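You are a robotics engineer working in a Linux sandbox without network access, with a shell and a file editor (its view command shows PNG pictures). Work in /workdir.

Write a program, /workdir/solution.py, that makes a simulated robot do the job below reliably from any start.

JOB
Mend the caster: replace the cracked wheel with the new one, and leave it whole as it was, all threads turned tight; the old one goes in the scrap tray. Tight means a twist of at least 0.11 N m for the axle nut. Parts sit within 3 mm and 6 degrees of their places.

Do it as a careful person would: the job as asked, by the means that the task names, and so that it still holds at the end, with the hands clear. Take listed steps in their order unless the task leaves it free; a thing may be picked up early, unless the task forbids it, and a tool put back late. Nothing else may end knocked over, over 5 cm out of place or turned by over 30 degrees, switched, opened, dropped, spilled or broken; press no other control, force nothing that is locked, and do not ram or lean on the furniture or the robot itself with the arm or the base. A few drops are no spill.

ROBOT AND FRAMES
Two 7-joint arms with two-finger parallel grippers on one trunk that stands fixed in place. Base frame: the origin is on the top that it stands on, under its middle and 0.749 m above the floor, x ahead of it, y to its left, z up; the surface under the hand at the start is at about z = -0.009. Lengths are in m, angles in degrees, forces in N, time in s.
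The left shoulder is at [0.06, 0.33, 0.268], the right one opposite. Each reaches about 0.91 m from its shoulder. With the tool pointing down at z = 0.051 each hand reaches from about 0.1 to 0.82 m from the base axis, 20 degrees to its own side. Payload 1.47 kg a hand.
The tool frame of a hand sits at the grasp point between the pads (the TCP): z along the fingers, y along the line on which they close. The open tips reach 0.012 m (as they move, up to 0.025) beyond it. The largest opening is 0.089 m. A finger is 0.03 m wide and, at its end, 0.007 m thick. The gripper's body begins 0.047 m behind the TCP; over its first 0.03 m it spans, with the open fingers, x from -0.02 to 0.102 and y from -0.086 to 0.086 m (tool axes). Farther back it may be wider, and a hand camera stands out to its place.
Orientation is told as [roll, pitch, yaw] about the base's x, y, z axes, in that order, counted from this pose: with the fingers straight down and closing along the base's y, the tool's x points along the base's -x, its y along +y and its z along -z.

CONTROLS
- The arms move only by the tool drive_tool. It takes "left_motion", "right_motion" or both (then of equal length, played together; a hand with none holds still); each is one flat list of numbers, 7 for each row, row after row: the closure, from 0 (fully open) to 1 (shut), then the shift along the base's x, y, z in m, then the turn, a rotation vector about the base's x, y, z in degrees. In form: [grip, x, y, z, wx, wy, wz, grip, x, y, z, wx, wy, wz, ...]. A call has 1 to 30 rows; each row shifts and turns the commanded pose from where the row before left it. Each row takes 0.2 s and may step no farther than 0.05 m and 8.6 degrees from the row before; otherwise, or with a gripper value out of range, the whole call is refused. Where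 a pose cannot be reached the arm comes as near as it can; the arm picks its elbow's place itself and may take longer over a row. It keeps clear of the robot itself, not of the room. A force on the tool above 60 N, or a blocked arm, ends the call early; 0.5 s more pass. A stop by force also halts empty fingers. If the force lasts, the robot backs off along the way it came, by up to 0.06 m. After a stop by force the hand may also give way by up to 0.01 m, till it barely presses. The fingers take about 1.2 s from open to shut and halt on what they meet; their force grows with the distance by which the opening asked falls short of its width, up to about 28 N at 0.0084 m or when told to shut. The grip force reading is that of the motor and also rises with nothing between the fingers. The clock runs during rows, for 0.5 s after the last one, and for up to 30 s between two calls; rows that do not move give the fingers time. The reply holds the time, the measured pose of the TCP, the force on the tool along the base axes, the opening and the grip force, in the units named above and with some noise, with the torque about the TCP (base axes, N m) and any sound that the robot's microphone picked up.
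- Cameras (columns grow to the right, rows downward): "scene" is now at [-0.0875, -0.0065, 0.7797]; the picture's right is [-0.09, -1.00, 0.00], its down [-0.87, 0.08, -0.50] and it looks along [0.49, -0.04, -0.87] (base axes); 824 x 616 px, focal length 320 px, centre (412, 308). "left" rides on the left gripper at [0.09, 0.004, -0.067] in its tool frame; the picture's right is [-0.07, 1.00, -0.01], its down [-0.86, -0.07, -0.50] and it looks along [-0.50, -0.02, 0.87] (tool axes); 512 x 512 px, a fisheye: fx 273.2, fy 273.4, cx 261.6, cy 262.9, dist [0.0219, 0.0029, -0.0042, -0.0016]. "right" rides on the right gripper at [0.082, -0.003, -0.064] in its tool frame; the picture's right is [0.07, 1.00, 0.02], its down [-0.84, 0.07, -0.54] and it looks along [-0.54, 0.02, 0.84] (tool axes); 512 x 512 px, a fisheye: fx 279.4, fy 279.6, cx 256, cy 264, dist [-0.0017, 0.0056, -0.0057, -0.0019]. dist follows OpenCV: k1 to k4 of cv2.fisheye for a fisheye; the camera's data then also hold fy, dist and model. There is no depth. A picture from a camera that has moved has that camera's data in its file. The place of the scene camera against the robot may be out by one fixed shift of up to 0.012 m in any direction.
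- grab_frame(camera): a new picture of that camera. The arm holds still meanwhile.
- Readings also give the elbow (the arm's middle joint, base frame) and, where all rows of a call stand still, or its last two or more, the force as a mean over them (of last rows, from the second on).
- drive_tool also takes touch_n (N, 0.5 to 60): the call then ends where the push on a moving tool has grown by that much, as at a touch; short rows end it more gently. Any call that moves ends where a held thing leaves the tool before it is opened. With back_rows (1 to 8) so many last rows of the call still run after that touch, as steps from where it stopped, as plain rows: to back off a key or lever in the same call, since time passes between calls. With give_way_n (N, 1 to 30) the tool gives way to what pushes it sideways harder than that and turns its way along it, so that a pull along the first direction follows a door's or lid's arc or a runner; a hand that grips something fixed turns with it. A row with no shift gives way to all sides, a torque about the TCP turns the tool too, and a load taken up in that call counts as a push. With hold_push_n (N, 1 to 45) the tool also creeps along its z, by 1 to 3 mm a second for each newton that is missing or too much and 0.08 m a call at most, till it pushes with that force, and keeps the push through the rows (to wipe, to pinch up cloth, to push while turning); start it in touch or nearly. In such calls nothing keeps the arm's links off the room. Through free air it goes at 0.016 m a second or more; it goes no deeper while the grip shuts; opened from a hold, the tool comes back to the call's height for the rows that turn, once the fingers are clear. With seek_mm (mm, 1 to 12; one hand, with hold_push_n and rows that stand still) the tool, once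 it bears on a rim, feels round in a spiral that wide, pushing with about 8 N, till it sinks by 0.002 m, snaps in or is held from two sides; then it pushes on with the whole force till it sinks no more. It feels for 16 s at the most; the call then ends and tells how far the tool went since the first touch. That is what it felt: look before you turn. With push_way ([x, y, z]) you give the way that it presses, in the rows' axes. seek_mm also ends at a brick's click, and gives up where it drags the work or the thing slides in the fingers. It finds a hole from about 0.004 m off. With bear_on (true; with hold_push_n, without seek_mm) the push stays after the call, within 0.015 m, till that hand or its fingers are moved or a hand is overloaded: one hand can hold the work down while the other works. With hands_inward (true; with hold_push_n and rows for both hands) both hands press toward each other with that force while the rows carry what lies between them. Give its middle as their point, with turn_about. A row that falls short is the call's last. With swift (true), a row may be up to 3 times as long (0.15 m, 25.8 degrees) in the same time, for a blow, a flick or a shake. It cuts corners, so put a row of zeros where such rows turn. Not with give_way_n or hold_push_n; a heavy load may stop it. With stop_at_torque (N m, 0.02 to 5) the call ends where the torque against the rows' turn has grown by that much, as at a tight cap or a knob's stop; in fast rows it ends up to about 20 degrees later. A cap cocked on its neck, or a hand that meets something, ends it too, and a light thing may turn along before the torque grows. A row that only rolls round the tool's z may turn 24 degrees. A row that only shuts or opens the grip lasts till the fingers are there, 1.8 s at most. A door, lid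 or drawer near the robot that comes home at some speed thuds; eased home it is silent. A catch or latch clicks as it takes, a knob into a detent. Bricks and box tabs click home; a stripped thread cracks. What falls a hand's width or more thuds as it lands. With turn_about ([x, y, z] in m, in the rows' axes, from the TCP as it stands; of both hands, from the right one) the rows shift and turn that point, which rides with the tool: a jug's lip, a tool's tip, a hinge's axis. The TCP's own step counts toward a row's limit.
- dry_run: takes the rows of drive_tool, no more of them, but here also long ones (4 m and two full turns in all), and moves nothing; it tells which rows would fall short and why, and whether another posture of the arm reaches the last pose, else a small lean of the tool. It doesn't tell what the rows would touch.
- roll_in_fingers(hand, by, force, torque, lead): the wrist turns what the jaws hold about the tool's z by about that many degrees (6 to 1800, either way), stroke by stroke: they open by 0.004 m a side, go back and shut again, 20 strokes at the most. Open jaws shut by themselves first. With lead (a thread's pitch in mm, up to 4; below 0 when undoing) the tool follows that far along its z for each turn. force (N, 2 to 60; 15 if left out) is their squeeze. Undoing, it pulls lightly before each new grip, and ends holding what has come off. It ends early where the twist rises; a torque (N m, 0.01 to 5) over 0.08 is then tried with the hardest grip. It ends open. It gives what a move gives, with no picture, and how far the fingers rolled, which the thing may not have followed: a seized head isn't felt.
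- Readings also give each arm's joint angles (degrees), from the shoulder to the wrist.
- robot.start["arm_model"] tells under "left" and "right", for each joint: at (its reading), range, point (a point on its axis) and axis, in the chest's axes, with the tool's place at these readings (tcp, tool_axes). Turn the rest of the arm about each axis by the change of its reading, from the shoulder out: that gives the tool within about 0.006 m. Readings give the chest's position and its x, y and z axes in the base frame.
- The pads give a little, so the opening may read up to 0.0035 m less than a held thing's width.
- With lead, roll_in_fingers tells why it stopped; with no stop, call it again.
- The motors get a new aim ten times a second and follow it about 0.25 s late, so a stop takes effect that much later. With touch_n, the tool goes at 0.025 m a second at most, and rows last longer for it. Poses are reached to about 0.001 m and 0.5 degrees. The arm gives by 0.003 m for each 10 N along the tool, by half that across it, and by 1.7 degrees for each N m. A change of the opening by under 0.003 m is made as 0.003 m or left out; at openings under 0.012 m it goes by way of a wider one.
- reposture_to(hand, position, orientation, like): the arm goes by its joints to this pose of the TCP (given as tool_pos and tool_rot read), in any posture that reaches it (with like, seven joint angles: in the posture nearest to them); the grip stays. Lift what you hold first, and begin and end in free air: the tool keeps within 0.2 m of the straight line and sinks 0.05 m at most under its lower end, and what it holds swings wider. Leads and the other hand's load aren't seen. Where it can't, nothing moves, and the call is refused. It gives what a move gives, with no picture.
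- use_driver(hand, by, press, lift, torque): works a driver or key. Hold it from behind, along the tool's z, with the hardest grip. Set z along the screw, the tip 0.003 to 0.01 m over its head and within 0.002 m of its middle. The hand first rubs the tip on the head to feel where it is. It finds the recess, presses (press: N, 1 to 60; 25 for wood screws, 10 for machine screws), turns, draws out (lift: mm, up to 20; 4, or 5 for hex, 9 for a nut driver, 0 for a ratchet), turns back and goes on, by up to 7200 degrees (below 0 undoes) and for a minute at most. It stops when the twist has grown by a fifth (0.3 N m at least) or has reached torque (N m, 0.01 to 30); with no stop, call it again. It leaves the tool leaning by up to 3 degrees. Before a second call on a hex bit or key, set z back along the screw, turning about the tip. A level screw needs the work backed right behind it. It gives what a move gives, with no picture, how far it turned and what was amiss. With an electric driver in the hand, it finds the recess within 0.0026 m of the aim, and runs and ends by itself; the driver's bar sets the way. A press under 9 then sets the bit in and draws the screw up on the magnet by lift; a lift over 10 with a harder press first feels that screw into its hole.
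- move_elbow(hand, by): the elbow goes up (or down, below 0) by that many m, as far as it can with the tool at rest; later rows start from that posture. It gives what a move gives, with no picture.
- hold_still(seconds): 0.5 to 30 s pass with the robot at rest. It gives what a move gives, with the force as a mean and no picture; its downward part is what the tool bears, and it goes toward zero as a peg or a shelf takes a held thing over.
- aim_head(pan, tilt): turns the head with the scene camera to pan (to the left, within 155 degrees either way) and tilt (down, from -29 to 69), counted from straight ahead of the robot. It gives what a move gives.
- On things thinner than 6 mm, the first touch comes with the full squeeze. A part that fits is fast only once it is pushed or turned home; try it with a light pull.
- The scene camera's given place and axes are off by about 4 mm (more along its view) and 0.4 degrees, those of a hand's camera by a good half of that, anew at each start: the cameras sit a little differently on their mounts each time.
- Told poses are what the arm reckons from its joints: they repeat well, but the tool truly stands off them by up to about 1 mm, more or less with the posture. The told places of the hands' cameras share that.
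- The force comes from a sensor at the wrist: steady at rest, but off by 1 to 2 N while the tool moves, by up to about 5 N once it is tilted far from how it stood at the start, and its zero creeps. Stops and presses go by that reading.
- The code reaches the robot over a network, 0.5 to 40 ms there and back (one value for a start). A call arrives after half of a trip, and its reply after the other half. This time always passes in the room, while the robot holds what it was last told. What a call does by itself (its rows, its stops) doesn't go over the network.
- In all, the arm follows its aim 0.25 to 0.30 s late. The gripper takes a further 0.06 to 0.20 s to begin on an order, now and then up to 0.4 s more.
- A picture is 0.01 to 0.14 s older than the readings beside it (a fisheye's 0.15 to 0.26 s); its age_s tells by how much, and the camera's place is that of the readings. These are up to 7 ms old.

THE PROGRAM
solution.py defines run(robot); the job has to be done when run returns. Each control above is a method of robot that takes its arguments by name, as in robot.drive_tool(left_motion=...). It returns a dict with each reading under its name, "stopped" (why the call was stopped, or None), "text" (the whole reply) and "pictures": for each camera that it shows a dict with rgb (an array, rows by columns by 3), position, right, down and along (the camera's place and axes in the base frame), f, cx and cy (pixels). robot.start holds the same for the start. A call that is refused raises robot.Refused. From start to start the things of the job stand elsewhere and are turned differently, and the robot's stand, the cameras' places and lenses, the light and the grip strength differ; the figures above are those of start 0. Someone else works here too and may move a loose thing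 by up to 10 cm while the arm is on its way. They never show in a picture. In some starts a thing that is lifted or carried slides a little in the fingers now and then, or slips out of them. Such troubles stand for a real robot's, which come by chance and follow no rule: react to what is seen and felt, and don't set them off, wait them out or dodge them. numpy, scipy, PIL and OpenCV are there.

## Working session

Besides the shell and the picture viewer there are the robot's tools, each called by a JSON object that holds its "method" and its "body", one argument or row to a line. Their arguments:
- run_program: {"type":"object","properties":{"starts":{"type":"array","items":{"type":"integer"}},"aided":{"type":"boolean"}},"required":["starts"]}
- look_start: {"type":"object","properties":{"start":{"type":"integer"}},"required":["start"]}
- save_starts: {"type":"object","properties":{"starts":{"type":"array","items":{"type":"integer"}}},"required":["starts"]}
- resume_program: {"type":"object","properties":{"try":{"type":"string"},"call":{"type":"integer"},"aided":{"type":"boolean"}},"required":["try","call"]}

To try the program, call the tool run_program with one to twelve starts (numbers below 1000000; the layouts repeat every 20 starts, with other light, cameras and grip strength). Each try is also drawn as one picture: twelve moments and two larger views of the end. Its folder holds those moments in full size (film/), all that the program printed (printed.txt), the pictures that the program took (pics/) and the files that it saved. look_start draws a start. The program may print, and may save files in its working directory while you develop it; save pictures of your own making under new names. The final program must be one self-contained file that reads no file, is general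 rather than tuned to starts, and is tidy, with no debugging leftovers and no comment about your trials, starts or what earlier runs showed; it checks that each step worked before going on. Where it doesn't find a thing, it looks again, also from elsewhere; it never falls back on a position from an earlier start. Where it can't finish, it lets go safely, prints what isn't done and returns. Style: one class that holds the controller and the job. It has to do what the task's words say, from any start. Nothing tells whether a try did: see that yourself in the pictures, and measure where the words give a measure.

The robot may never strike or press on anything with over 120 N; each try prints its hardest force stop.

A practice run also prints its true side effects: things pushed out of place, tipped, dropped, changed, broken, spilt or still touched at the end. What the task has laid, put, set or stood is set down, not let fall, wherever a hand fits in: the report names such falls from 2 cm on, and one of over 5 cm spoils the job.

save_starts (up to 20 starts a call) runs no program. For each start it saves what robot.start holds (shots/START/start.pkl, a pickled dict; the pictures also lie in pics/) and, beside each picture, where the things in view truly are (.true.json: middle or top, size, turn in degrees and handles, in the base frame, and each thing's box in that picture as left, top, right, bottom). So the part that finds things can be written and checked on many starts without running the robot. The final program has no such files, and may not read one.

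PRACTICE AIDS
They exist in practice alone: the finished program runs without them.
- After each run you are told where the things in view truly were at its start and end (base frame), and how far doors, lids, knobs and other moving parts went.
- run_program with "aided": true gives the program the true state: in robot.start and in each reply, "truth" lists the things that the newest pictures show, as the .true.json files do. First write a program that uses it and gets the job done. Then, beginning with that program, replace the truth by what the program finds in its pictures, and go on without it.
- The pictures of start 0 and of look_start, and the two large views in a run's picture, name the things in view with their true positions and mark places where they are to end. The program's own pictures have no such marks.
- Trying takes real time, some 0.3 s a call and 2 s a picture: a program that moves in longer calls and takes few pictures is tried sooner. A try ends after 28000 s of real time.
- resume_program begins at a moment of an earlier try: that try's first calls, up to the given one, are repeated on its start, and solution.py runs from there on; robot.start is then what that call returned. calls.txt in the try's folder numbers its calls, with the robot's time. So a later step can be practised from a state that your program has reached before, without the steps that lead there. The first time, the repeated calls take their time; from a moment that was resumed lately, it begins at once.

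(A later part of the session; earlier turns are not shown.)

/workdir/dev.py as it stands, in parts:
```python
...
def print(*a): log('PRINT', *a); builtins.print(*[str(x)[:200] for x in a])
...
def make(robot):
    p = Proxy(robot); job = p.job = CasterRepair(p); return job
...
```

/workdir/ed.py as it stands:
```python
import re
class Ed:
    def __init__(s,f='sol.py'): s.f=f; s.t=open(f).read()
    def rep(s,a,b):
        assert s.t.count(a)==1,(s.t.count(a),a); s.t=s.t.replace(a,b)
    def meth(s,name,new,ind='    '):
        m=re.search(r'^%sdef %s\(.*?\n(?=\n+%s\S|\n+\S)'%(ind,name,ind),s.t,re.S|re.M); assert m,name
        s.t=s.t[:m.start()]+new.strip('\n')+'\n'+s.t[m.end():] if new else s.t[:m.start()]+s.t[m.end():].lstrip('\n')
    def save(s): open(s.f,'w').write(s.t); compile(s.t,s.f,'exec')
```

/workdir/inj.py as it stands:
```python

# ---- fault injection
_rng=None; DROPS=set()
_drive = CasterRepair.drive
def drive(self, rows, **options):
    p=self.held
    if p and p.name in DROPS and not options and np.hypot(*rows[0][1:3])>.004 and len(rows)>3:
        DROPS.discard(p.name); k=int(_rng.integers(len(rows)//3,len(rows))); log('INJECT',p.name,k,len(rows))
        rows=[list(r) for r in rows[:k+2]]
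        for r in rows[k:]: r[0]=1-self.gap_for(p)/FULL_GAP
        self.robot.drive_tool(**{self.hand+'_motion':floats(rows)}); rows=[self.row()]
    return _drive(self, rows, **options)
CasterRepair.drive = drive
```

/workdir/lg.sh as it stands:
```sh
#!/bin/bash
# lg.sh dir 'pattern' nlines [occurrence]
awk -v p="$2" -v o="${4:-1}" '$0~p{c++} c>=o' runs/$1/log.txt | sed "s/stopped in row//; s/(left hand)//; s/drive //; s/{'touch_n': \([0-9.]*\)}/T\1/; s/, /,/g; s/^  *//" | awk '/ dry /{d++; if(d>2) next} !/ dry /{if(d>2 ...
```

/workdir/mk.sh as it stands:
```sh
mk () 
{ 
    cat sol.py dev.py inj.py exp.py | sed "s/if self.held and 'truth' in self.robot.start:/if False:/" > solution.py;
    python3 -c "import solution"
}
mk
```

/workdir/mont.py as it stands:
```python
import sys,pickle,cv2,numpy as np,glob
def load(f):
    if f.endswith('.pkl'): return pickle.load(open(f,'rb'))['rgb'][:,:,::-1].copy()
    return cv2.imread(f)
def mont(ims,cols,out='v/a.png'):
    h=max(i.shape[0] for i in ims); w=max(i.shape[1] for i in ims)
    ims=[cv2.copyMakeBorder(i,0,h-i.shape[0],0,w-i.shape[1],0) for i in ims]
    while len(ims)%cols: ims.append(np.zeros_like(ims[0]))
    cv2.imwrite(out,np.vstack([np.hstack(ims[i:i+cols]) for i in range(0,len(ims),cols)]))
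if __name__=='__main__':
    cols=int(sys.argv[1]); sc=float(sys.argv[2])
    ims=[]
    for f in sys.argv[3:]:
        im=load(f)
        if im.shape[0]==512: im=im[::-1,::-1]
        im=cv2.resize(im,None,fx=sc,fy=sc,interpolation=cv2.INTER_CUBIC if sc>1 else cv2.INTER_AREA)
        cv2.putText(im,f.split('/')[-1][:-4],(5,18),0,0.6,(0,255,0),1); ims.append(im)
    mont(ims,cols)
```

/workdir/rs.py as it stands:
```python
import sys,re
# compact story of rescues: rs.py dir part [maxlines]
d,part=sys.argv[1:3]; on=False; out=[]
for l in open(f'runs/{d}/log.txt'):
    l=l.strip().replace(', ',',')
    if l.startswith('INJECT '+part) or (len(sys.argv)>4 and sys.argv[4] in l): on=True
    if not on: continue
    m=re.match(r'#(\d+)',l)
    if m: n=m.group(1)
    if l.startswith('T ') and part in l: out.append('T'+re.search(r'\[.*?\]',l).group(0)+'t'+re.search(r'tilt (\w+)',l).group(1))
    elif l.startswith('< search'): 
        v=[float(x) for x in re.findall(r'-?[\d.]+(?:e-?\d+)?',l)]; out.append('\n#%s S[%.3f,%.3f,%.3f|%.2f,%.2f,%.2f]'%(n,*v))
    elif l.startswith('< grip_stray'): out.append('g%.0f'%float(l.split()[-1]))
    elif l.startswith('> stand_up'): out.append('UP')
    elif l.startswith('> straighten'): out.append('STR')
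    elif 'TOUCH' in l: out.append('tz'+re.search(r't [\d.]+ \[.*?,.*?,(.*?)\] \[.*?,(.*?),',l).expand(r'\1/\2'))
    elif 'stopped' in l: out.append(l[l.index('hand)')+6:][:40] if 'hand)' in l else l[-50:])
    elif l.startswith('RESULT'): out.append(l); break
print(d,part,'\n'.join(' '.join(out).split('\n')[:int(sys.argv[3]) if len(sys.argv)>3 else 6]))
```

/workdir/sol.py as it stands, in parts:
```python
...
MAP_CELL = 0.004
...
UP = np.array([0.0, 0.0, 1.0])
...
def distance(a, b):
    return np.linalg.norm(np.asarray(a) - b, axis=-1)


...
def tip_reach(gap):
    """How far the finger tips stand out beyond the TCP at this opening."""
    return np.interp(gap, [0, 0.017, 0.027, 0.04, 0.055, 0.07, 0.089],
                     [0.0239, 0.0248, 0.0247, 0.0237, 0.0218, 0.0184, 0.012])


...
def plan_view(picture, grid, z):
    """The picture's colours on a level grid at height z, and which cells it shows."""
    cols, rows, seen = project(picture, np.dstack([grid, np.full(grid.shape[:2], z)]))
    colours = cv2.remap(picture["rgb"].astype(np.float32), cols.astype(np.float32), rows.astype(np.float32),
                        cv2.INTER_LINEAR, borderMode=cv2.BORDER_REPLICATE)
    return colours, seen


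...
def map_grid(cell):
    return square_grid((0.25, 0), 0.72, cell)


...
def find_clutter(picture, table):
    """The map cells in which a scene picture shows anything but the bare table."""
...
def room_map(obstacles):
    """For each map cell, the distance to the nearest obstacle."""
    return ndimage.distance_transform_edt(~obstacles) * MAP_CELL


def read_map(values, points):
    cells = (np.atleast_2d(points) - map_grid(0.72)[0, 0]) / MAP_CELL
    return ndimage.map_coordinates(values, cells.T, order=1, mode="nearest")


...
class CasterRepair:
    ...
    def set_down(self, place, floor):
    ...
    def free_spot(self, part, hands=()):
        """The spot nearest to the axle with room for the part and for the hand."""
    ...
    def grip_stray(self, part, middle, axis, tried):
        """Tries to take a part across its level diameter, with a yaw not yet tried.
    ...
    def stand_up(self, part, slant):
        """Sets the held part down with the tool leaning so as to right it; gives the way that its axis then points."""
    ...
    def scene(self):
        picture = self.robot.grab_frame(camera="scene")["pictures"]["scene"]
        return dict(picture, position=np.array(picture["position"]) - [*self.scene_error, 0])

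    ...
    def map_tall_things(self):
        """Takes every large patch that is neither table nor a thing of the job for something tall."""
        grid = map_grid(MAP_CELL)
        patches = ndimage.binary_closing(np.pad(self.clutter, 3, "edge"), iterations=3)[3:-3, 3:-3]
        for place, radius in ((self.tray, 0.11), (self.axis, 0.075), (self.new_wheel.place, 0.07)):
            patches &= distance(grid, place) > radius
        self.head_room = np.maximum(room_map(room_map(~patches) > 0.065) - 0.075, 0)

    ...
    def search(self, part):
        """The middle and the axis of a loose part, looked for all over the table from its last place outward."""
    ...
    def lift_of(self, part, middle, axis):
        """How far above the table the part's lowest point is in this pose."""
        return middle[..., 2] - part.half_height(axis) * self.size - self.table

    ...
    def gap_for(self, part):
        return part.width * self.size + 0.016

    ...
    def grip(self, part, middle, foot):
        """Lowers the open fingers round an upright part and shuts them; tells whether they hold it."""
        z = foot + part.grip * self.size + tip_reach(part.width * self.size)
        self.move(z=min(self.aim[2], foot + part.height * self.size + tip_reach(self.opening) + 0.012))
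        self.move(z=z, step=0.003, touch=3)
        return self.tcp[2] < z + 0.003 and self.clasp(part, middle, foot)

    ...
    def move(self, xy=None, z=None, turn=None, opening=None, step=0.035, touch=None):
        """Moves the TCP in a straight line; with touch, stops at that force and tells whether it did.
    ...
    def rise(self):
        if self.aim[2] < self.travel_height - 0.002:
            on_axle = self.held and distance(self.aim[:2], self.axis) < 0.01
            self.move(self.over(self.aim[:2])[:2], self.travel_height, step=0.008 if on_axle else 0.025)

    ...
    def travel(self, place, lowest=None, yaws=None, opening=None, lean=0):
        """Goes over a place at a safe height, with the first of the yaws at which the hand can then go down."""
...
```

```bash
cd /workdir && python3 - <<'EOF'
from ed import Ed
e=Ed()
e.rep('''        elif flat and tilt > 90:''','''        elif part is self.guard and tilt > 150:''')
e.rep('''        self.move(z=middle[2] - depth + tip_reach(part.width), step=0.003, touch=3)
        self.move(z=self.aim[2] + 0.0003 + tip_reach(part.width) - tip_reach(self.opening))
''','''        self.sink(middle[2] - depth + tip_reach(part.width))
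        self.move(z=self.aim[2] + 0.0003 + tip_reach(part.width) - tip_reach(self.opening))
''')
e.rep('''        self.move(z=self.table + 0.01, step=0.002, touch=2.5)
''','''        self.sink(self.table + 0.01)
''')
e.rep('''    def settle(self, xy):''','''    def sink(self, z):
        """Goes down to z, or till a touch comes twice at one height; a leaning tool may feel one in the air."""
        last_touch = np.inf
        while self.move(z=z, step=0.0025, touch=2.5) and self.aim[2] < last_touch - 0.001:
            last_touch = self.aim[2]

    def settle(self, xy):''')
e.rep('''        pose = middle[None], axis[None]
''','''        pose = middle[None], axis[None]
        middle = middle - UP * min(self.lift_of(part, middle, axis), 0)
''')
e.rep('''            fresh_place = expected is not None or distance(middle[:2], part.place) > 0.01
            part.place = middle[:2]
            standing = axis[2] > 0.99 and self.lift_of(part, middle, UP) < 0.007
            roomy = read_map(room_map(self.clutter), part.place) > 0.045 and distance(part.place, self.axis) > 0.14
            if standing and fresh_place and (roomy or part is self.new_wheel):
                return
''','''            moved = distance(middle[:2], part.place) > 0.01
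            part.place = middle[:2]
            standing = axis[2] > 0.98 and self.lift_of(part, middle, UP) < 0.007
            roomy = read_map(room_map(self.clutter), part.place) > 0.04 and distance(part.place, self.axis) > 0.14
            if standing and (expected is not None or moved and (roomy or part is self.new_wheel)):
                return
''')
e.save()
EOF
grep STATE runs/019_start60/log.txt; cat > t1.py <<'EOF'
from sol import *; from pl import lp; from mont import mont
ims=[]
class R: start={'left_tool_pos':[0,0,0]}
for s in (66,69,62):
    p=lp('runs/019_start%d/pics/009_scene.png'%s); j=CasterRepair(R); c=j.clutter=find_clutter(p,-.005); col,seen=plan_view(p,map_grid(MAP_CELL),-.005)
    j.axis,j.new_wheel.place,j.tray=[f(p,-.005) for f in (find_caster,find_new_wheel,find_tray)]; j.map_tall_things()
    a=col[:,:,::-1].astype(np.uint8); b=a.copy(); b[c]=b[c]//2+np.array([0,0,127],np.uint8); m=j.head_room<.125; b[m]=b[m]*.7+np.array([70,0,0])
    j.scene=lambda:p
    for q in j.small_parts:
        q.place=j.free_spot(q); b[distance(map_grid(MAP_CELL),q.place)<q.radius]=255
    ims+=[cv2.resize(b[::-1,::-1][60:300,40:320],None,fx=1.6,fy=1.6)]
mont(ims,3)
EOF
python3 t1.py
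cat > exp.py <<'EOF'

def run(robot):
    j=make(robot); j.table=-.0088; j.size=1.0; j.axis=np.array([.264,-.085]); j.head_room=np.ones((361,361)); j.clutter=np.zeros((361,361),bool); j.clutter[0,0]=1
    G=j.guard; G.place=np.array([.463,.112]); j.free_spot=lambda p: np.array([.42,.27]); exp=None
    for lean in (60,80,75,80,72,80,78,60):
        globals()['LEAN_BACK']=lean
        try:
            m,a=j.search(G); G.place=m[:2]; z=a[2]
            if a[2]>.9: a=-a
            s=j.grip_stray(G,m,a,[])
            if j.held: j.stand_up(G,s)
            print(lean,'%.1f'%z,[t['tilt'] for t in j.robot.grab_frame(camera='left')['truth'] if 'guard' in t['name']])
        except Trouble as ex: print(lean,ex); j.rise(); j.move(turn=0)
EOF
bash mk.sh
```

```text
STATE table -0.0085 size 1.0089 axis [0.2638, -0.0859] scene [-0.0058, 0.0039] cam ([0.001, -0.0006])
```

View /workdir/v/a.png

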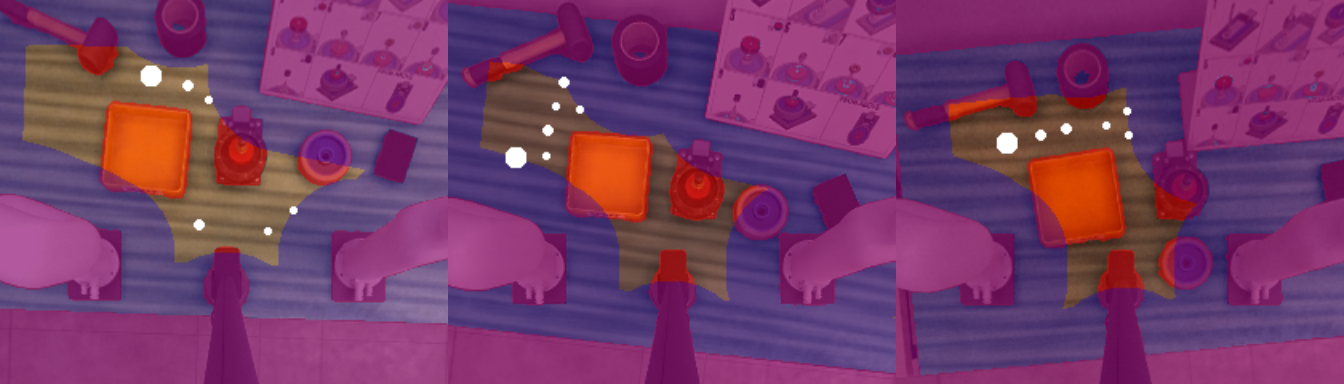

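{"method": "resume_program", "body": {
  "try": "019_start60",
  "call": 613,
  "aided": true
}}

```text
start 60: the program ran to its end; ended at 1216 s after 216 calls; force stops 0; side effects: none; picture: runs/020_start60/film.png
truly, at the start (base frame, m): new wheel middle [0.055, -0.145, 0.006], turned 89.0 degrees; thread guard middle [0.264, -0.085, 0.068], turned -86.0 degrees; axle spacer middle [0.264, -0.085, 0.078], turned -86.0 degrees; thick washer middle [0.264, -0.085, 0.085], turned -86.0 degrees; axle nut middle [0.264, -0.085, 0.093], turned -86.0 degrees; axle cap middle [0.264, -0.085, 0.108], turned -86.0 degrees; cracked wheel middle [0.264, -0.085, 0.046], turned -86.0 degrees; scrap top [0.272, 0.121, -0.005], turned -87.0 degrees; duct tape middle [0.558, 0.083, 0.014], turned -82.0 degrees; scrap tray middle [0.272, 0.121, 0.009], turned -87.0 degrees; caster leaflet middle [0.511, -0.347, 0.123], turned -80.0 degrees; rubber mallet middle [0.533, 0.447, 0.018], turned -59.0 degrees; washer rest middle [0.253, -0.396, -0.002], turned -27.0 degrees
truly, at the end (base frame, m): 
60 -1.0 []
80 -1.0 []
75 -1.0 [180]
80 -1.0 []
72 -1.0 [180]
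80 -1.0 [180]
78 -1.0 []
60 -1.0 []
```

```bash
cd /workdir && python3 rs.py 020_start60 guard 10 search;  W=150 ./lg.sh 020_start60 '> stand_up' 22 2| grep -v "dry\|^T [^t]"
```

```text
020_start60 guard T[0.463,0.113,-0.004]t180 
#16 S[0.465,0.112,-0.003|-0.01,-0.00,-1.00] tz0.029/-29.9 tz0.0288/-29.8 g210 
#43 S[0.465,0.112,-0.002|-0.01,0.03,-1.00] tz0.0293/-30.0 tz0.0294/-30.0 g209 
#70 S[0.465,0.112,-0.002|-0.02,0.00,-1.00] tz0.029/-29.8 tz0.0284/-29.7 g209 
#97 S[0.465,0.112,-0.003|-0.02,0.01,-1.00] tz0.0293/-30.0 tz0.0292/-30.0 g209 
#124 S[0.465,0.112,-0.003|-0.01,0.01,-1.00] tz0.027/-29.5 tz0.0266/-29.5 g209 
#151 S[0.465,0.112,-0.003|-0.02,0.00,-1.00] tz0.0252/-29.3 tz0.0242/-29.1 g209 
#178 S[0.465,0.112,-0.003|-0.01,-0.00,-1.00] tz0.0254/-29.8 tz0.0255/-29.7 g209 
#205 S[0.465,0.112,-0.002|-0.04,0.04,-1.00] tz0.0248/-29.8 tz0.0248/-29.7 g207
```

```bash
cd /workdir && python3 - <<'EOF'
from ed import Ed
e=Ed()
e.meth('sink','')
e.rep("self.sink(middle[2] - depth + tip_reach(part.width))","self.move(z=middle[2] - depth + tip_reach(part.width), step=0.003, touch=3)")
e.rep("self.sink(self.table + 0.01)","self.move(z=self.table + 0.01, step=0.002, touch=2.5)")
e.save()
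EOF
cat > exp.py <<'EOF'

def run(robot):
    j=make(robot); j.table=-.0088; j.size=1.0; j.axis=np.array([.264,-.085]); j.head_room=np.ones((361,361)); j.clutter=np.zeros((361,361),bool); j.clutter[0,0]=1
    G=j.guard; G.place=np.array([.463,.112]); j.free_spot=lambda p: np.array([.36,.36]); exp=None
    j.travel(G.place,0.02,opening=j.gap_for(G)); j.grip(G,G.place,j.table); j.set_down(j.free_spot(G),j.table)
    j.roomy_yaws=lambda place,yaws=None,leaning=False: [90] if leaning else [-90]
    for lean in (60,80,75,80,72,80,78,60):
        globals()['LEAN_BACK']=lean
        try:
            m,a=j.search(G); G.place=m[:2]; z=a[2]
            if a[2]>.9: a=-a
            s=j.grip_stray(G,m,a,[])
            if j.held: j.stand_up(G,s)
            print(lean,'%.1f'%z,[t['tilt'] for t in j.robot.grab_frame(camera='left')['truth'] if 'guard' in t['name']])
        except Trouble as ex: print(lean,ex); j.rise(); j.move(turn=0)
_rel=CasterRepair.release
def release(self,*a,**k):
    self.robot.grab_frame(camera='scene'); self.robot.grab_frame(camera='left'); _rel(self,*a,**k); self.robot.grab_frame(camera='left')
CasterRepair.release=release
EOF
bash mk.sh
```

```text
(no output)
```

{"method": "resume_program", "body": {
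  "try": "019_start60",
  "call": 613,
  "aided": true
}}

```text
start 60: the program crashed; ended at 946 s after 9 calls; force stops 0; side effects: none; picture: runs/021_start60/film.png
truly, at the start (base frame, m): new wheel middle [0.055, -0.145, 0.006], turned 89.0 degrees; thread guard middle [0.264, -0.085, 0.068], turned -86.0 degrees; axle spacer middle [0.264, -0.085, 0.078], turned -86.0 degrees; thick washer middle [0.264, -0.085, 0.085], turned -86.0 degrees; axle nut middle [0.264, -0.085, 0.093], turned -86.0 degrees; axle cap middle [0.264, -0.085, 0.108], turned -86.0 degrees; cracked wheel middle [0.264, -0.085, 0.046], turned -86.0 degrees; scrap top [0.272, 0.121, -0.005], turned -87.0 degrees; duct tape middle [0.558, 0.083, 0.014], turned -82.0 degrees; scrap tray middle [0.272, 0.121, 0.009], turned -87.0 degrees; caster leaflet middle [0.511, -0.347, 0.123], turned -80.0 degrees; rubber mallet middle [0.533, 0.447, 0.018], turned -59.0 degrees; washer rest middle [0.253, -0.396, -0.002], turned -27.0 degrees
truly, at the end (base frame, m): new wheel middle [0.055, -0.145, 0.006], turned 89.0 degrees; wheel bearing middle [0.264, -0.085, 0.062], turned -86.0 degrees; thread guard middle [0.463, 0.113, -0.004], turned -159.0 degrees; axle spacer middle [0.447, 0.071, -0.005], turned 99.0 degrees; thick washer middle [0.259, -0.256, -0.007], turned 66.0 degrees; axle nut middle [0.426, 0.008, -0.004], turned 53.0 degrees; axle cap middle [0.343, 0.057, 0.003], turned 128.0 degrees; cracked wheel middle [0.264, -0.085, 0.046], turned -86.0 degrees; scrap top [0.273, 0.129, -0.005], turned -88.0 degrees; rubber mallet middle [0.533, 0.447, 0.018], turned -59.0 degrees; scrap tray middle [0.273, 0.129, 0.009], turned -88.0 degrees; duct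 tape middle [0.558, 0.083, 0.014], turned -82.0 degrees
Traceback (most recent call last):
  File "solution.py", line 1193, in run
    j.travel(G.place,0.02,opening=j.gap_for(G)); j.grip(G,G.place,j.table); j.set_down(j.free_spot(G),j.table)
                                                                            ~~~~~~~~~~^^^^^^^^^^^^^^^^^^^^^^^^
  File "solution.py", line 1152, in g
    r = f(self, *a, **k)
  File "solution.py", line 633, in set_down
    raise Trouble(f"the place for the {self.held.name} is not free")
                                       ^^^^^^^^^^^^^^
AttributeError: 'NoneType' object has no attribute 'name'
```

```bash
cd /workdir && python3 rs.py 021_start60 guard 10 search
```

```text
021_start60 guard 
```

```bash
cd /workdir && sed -i 's/j.travel(G.place,0.02,opening/j.travel(G.place,0.02,[70],opening/' exp.py; bash mk.sh
```

```text
(no output)
```

{"method": "resume_program", "body": {
  "try": "019_start60",
  "call": 613,
  "aided": true
}}

```text
start 60: the program crashed; ended at 946 s after 9 calls; force stops 0; side effects: none; picture: runs/022_start60/film.png
truly, at the start (base frame, m): new wheel middle [0.055, -0.145, 0.006], turned 89.0 degrees; thread guard middle [0.264, -0.085, 0.068], turned -86.0 degrees; axle spacer middle [0.264, -0.085, 0.078], turned -86.0 degrees; thick washer middle [0.264, -0.085, 0.085], turned -86.0 degrees; axle nut middle [0.264, -0.085, 0.093], turned -86.0 degrees; axle cap middle [0.264, -0.085, 0.108], turned -86.0 degrees; cracked wheel middle [0.264, -0.085, 0.046], turned -86.0 degrees; scrap top [0.272, 0.121, -0.005], turned -87.0 degrees; duct tape middle [0.558, 0.083, 0.014], turned -82.0 degrees; scrap tray middle [0.272, 0.121, 0.009], turned -87.0 degrees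; caster leaflet middle [0.511, -0.347, 0.123], turned -80.0 degrees; rubber mallet middle [0.533, 0.447, 0.018], turned -59.0 degrees; washer rest middle [0.253, -0.396, -0.002], turned -27.0 degrees
truly, at the end (base frame, m): new wheel middle [0.055, -0.145, 0.006], turned 89.0 degrees; wheel bearing middle [0.264, -0.085, 0.062], turned -86.0 degrees; thread guard middle [0.463, 0.113, -0.004], turned -159.0 degrees; axle spacer middle [0.447, 0.072, -0.005], turned 99.0 degrees; thick washer middle [0.259, -0.256, -0.007], turned 66.0 degrees; axle nut middle [0.426, 0.008, -0.004], turned 53.0 degrees; axle cap middle [0.343, 0.057, 0.003], turned 128.0 degrees; cracked wheel middle [0.264, -0.085, 0.046], turned -86.0 degrees; scrap top [0.273, 0.129, -0.005], turned -88.0 degrees; rubber mallet middle [0.533, 0.447, 0.018], turned -59.0 degrees; scrap tray middle [0.273, 0.129, 0.009], turned -88.0 degrees; duct tape middle [0.568, 0.084, 0.014], turned -83.0 degrees
Traceback (most recent call last):
  File "solution.py", line 1193, in run
    j.travel(G.place,0.02,[70],opening=j.gap_for(G)); j.grip(G,G.place,j.table); j.set_down(j.free_spot(G),j.table)
                                                                                 ~~~~~~~~~~^^^^^^^^^^^^^^^^^^^^^^^^
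  File "solution.py", line 1152, in g
    r = f(self, *a, **k)
  File "solution.py", line 633, in set_down
    raise Trouble(f"the place for the {self.held.name} is not free")
                                       ^^^^^^^^^^^^^^
AttributeError: 'NoneType' object has no attribute 'name'
```

```bash
cd /workdir && python3 rs.py 022_start60 guard 10 search
```

```text
022_start60 guard 
```

```bash
cd /workdir && cut -c1-170 runs/021_start60/log.txt | head -8; cut -c1-170 runs/022_start60/log.txt | head -8; python3 mont.py 2 0.9 $(ls runs/020_start60/pics/*left.png | sed -n '3,4p')
```

```text
    #2 drive  t 933.9 [0.4615, 0.113, 0.1643] [-0.2, 0.0, 150.0] F [0.5, -0.9, -0.7] M [0.13, 0.08, -0.04] g 0.07  
> grip (guard,[0.463, 0.112],-0.0088)
    #3 drive  t 935.2 [0.4621, 0.1127, 0.0331] [-0.2, 0.0, 150.0] F [0.6, -0.7, -0.5] M [0.11, 0.09, -0.03] g 0.07  
    #4 drive {'touch_n': 3} t 937.4 [0.4622, 0.1129, 0.0185] [-0.2, 0.0, 150.0] F [0.2, -0.7, 0.4] M [0.08, 0.03, -0.03] g 0.07 stopped in row 7 (left hand): TOUCH 
< grip False
> set_down ([0.36, 0.36],-0.0088)
    #5 drive  t 940.0 [0.4623, 0.1127, 0.1623] [-0.2, 0.0, 150.0] F [0.1, -0.5, 0.0] M [0.07, 0.01, -0.04] g 0.07  
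    #7 drive  t 942.2 [0.3591, 0.3609, 0.1626] [-0.1, 0.2, 150.0] F [0.1, -0.9, 0.0] M [0.14, 0.02, -0.03] g 0.07  
    #2 drive  t 934.5 [0.4625, 0.1118, 0.1636] [0.0, 0.2, 69.8] F [0.5, -0.6, -0.4] M [0.08, 0.08, -0.03] g 0.07  
> grip (guard,[0.463, 0.112],-0.0088)
    #3 drive  t 935.9 [0.4697, 0.1093, 0.0443] [-2.3, 0.0, 70.1] F [4.2, -1.3, 15.4] M [-0.13, -0.52, 0.03] g 0.0733  
    #4 drive {'touch_n': 3} t 937.9 [0.4641, 0.1111, 0.0228] [-0.8, 0.1, 69.9] F [-0.1, -0.7, 3.6] M [0.07, -0.07, -0.04] g 0.0736 stopped in row 8 (left hand): TOUCH 
< grip False
> set_down ([0.36, 0.36],-0.0088)
    #5 drive  t 939.7 [0.4622, 0.1127, 0.1619] [-0.2, -0.1, 70.0] F [0.2, -0.9, -0.6] M [0.14, 0.03, -0.04] g 0.07  
    #7 drive  t 941.9 [0.3562, 0.3611, 0.1619] [-0.3, -0.1, 69.9] F [0.0, -1.4, -0.7] M [0.21, 0.0, -0.02] g 0.07  
```

View /workdir/v/a.png

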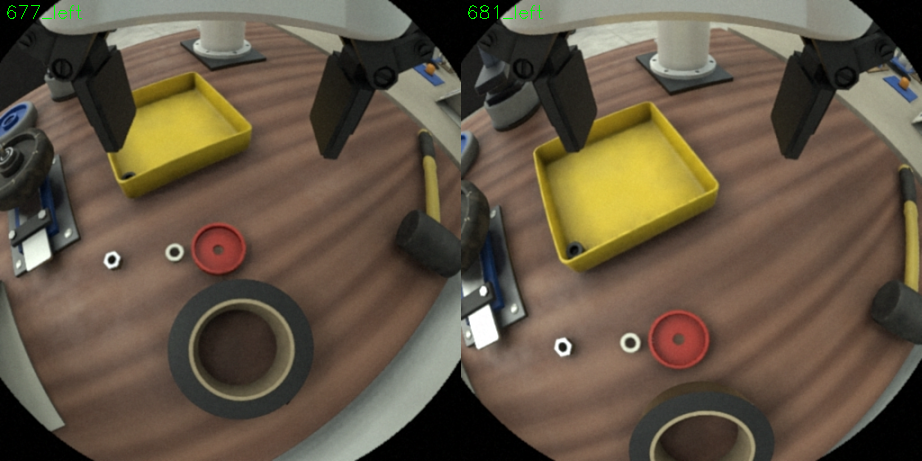

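```bash
cd /workdir && python3 - <<'EOF'
from ed import Ed
e=Ed()
e.meth('clutter_now','''
    def clutter_now(self):
        """What stood on the table at the start and what has come since; the largest patch, the arm, is left out."""
        clutter = find_clutter(self.scene(), self.table)
        labels, _ = ndimage.label(clutter)
        return self.clutter | clutter & (labels != np.argmax(np.bincount(labels[clutter])))
''')
e.save()
EOF
sed -i 's/j.travel(G.place,0.02,\[70\],opening=j.gap_for(G))/j.travel(G.place,0.02,[15],opening=.066)/' exp.py; bash mk.sh
```

```text
(no output)
```

{"method": "resume_program", "body": {
  "try": "019_start60",
  "call": 613,
  "aided": true
}}

```text
start 60: the program ran to its end; ended at 1444 s after 331 calls; force stops 0; side effects: none; picture: runs/023_start60/film.png
truly, at the start (base frame, m): new wheel middle [0.055, -0.145, 0.006], turned 89.0 degrees; thread guard middle [0.264, -0.085, 0.068], turned -86.0 degrees; axle spacer middle [0.264, -0.085, 0.078], turned -86.0 degrees; thick washer middle [0.264, -0.085, 0.085], turned -86.0 degrees; axle nut middle [0.264, -0.085, 0.093], turned -86.0 degrees; axle cap middle [0.264, -0.085, 0.108], turned -86.0 degrees; cracked wheel middle [0.264, -0.085, 0.046], turned -86.0 degrees; scrap top [0.272, 0.121, -0.005], turned -87.0 degrees; duct tape middle [0.558, 0.083, 0.014], turned -82.0 degrees; scrap tray middle [0.272, 0.121, 0.009], turned -87.0 degrees; caster leaflet middle [0.511, -0.347, 0.123], turned -80.0 degrees; rubber mallet middle [0.533, 0.447, 0.018], turned -59.0 degrees; washer rest middle [0.253, -0.396, -0.002], turned -27.0 degrees
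truly, at the end (base frame, m): new wheel middle [0.055, -0.145, 0.006], turned 89.0 degrees; wheel bearing middle [0.264, -0.085, 0.062], turned -86.0 degrees; thread guard middle [0.348, 0.309, -0.004], turned -75.0 degrees; axle spacer middle [0.447, 0.072, -0.005], turned 99.0 degrees; thick washer middle [0.259, -0.256, -0.007], turned 66.0 degrees; axle nut middle [0.426, 0.008, -0.004], turned 53.0 degrees; axle cap middle [0.343, 0.057, 0.003], turned 128.0 degrees; cracked wheel middle [0.264, -0.085, 0.046], turned -86.0 degrees; scrap top [0.273, 0.129, -0.005], turned -88.0 degrees; rubber mallet middle [0.533, 0.447, 0.018], turned -59.0 degrees; scrap tray middle [0.273, 0.129, 0.009], turned -88.0 degrees; duct tape middle [0.558, 0.083, 0.014], turned -82.0 degrees
60 -1.0 [180]
80 -1.0 [180]
75 -1.0 [180]
80 -1.0 [0]
72 1.0 [180]
80 -1.0 [180]
78 -1.0 []
60 -1.0 [180]
```

```bash
cd /workdir && python3 rs.py 023_start60 guard 10 search
```

```text
023_start60 guard T[0.362,0.353,-0.004]t180 
#33 S[0.362,0.353,-0.002|0.02,0.00,-1.00] g-150 UP tz0.0187/59.9 T[0.36,0.339,0.018]t90 T[0.372,0.31,-0.004]t180 
#73 S[0.372,0.311,-0.001|0.05,-0.06,-1.00] g207 UP tz0.0305/79.7 T[0.36,0.337,0.037]t70 T[0.357,0.285,-0.004]t180 
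#112 S[0.357,0.285,-0.002|0.00,-0.06,-1.00] g207 UP tz0.0228/75.1 T[0.36,0.337,0.03]t81 T[0.334,0.308,-0.004]t180 
#151 S[0.334,0.309,-0.002|-0.02,-0.05,-1.00] tz0.0147/-29.8 g207 UP tz0.0318/80.4 T[0.361,0.338,0.039]t70 T[0.371,0.356,-0.003]t0 
#190 S[0.371,0.357,-0.002|-0.05,0.03,1.00] g208 UP tz0.018/72.2 T[0.362,0.338,0.021]t102 T[0.365,0.362,-0.004]t180 
#230 S[0.365,0.363,-0.001|0.07,-0.02,-1.00] g209 UP tz0.0306/79.9 T[0.36,0.34,0.037]t70 T[0.37,0.3,-0.004]t180 
#269 S[0.369,0.300,-0.003|0.01,0.01,-1.00] g-150 UP tz0.0273/77.9 T[0.36,0.338,0.033]t72 
#308 S[0.380,0.285,-0.002|0.04,-0.02,-1.00] g209 UP tz0.0191/59.8 T[0.359,0.339,0.018]t90 T[0.348,0.309,-0.003]t179
```

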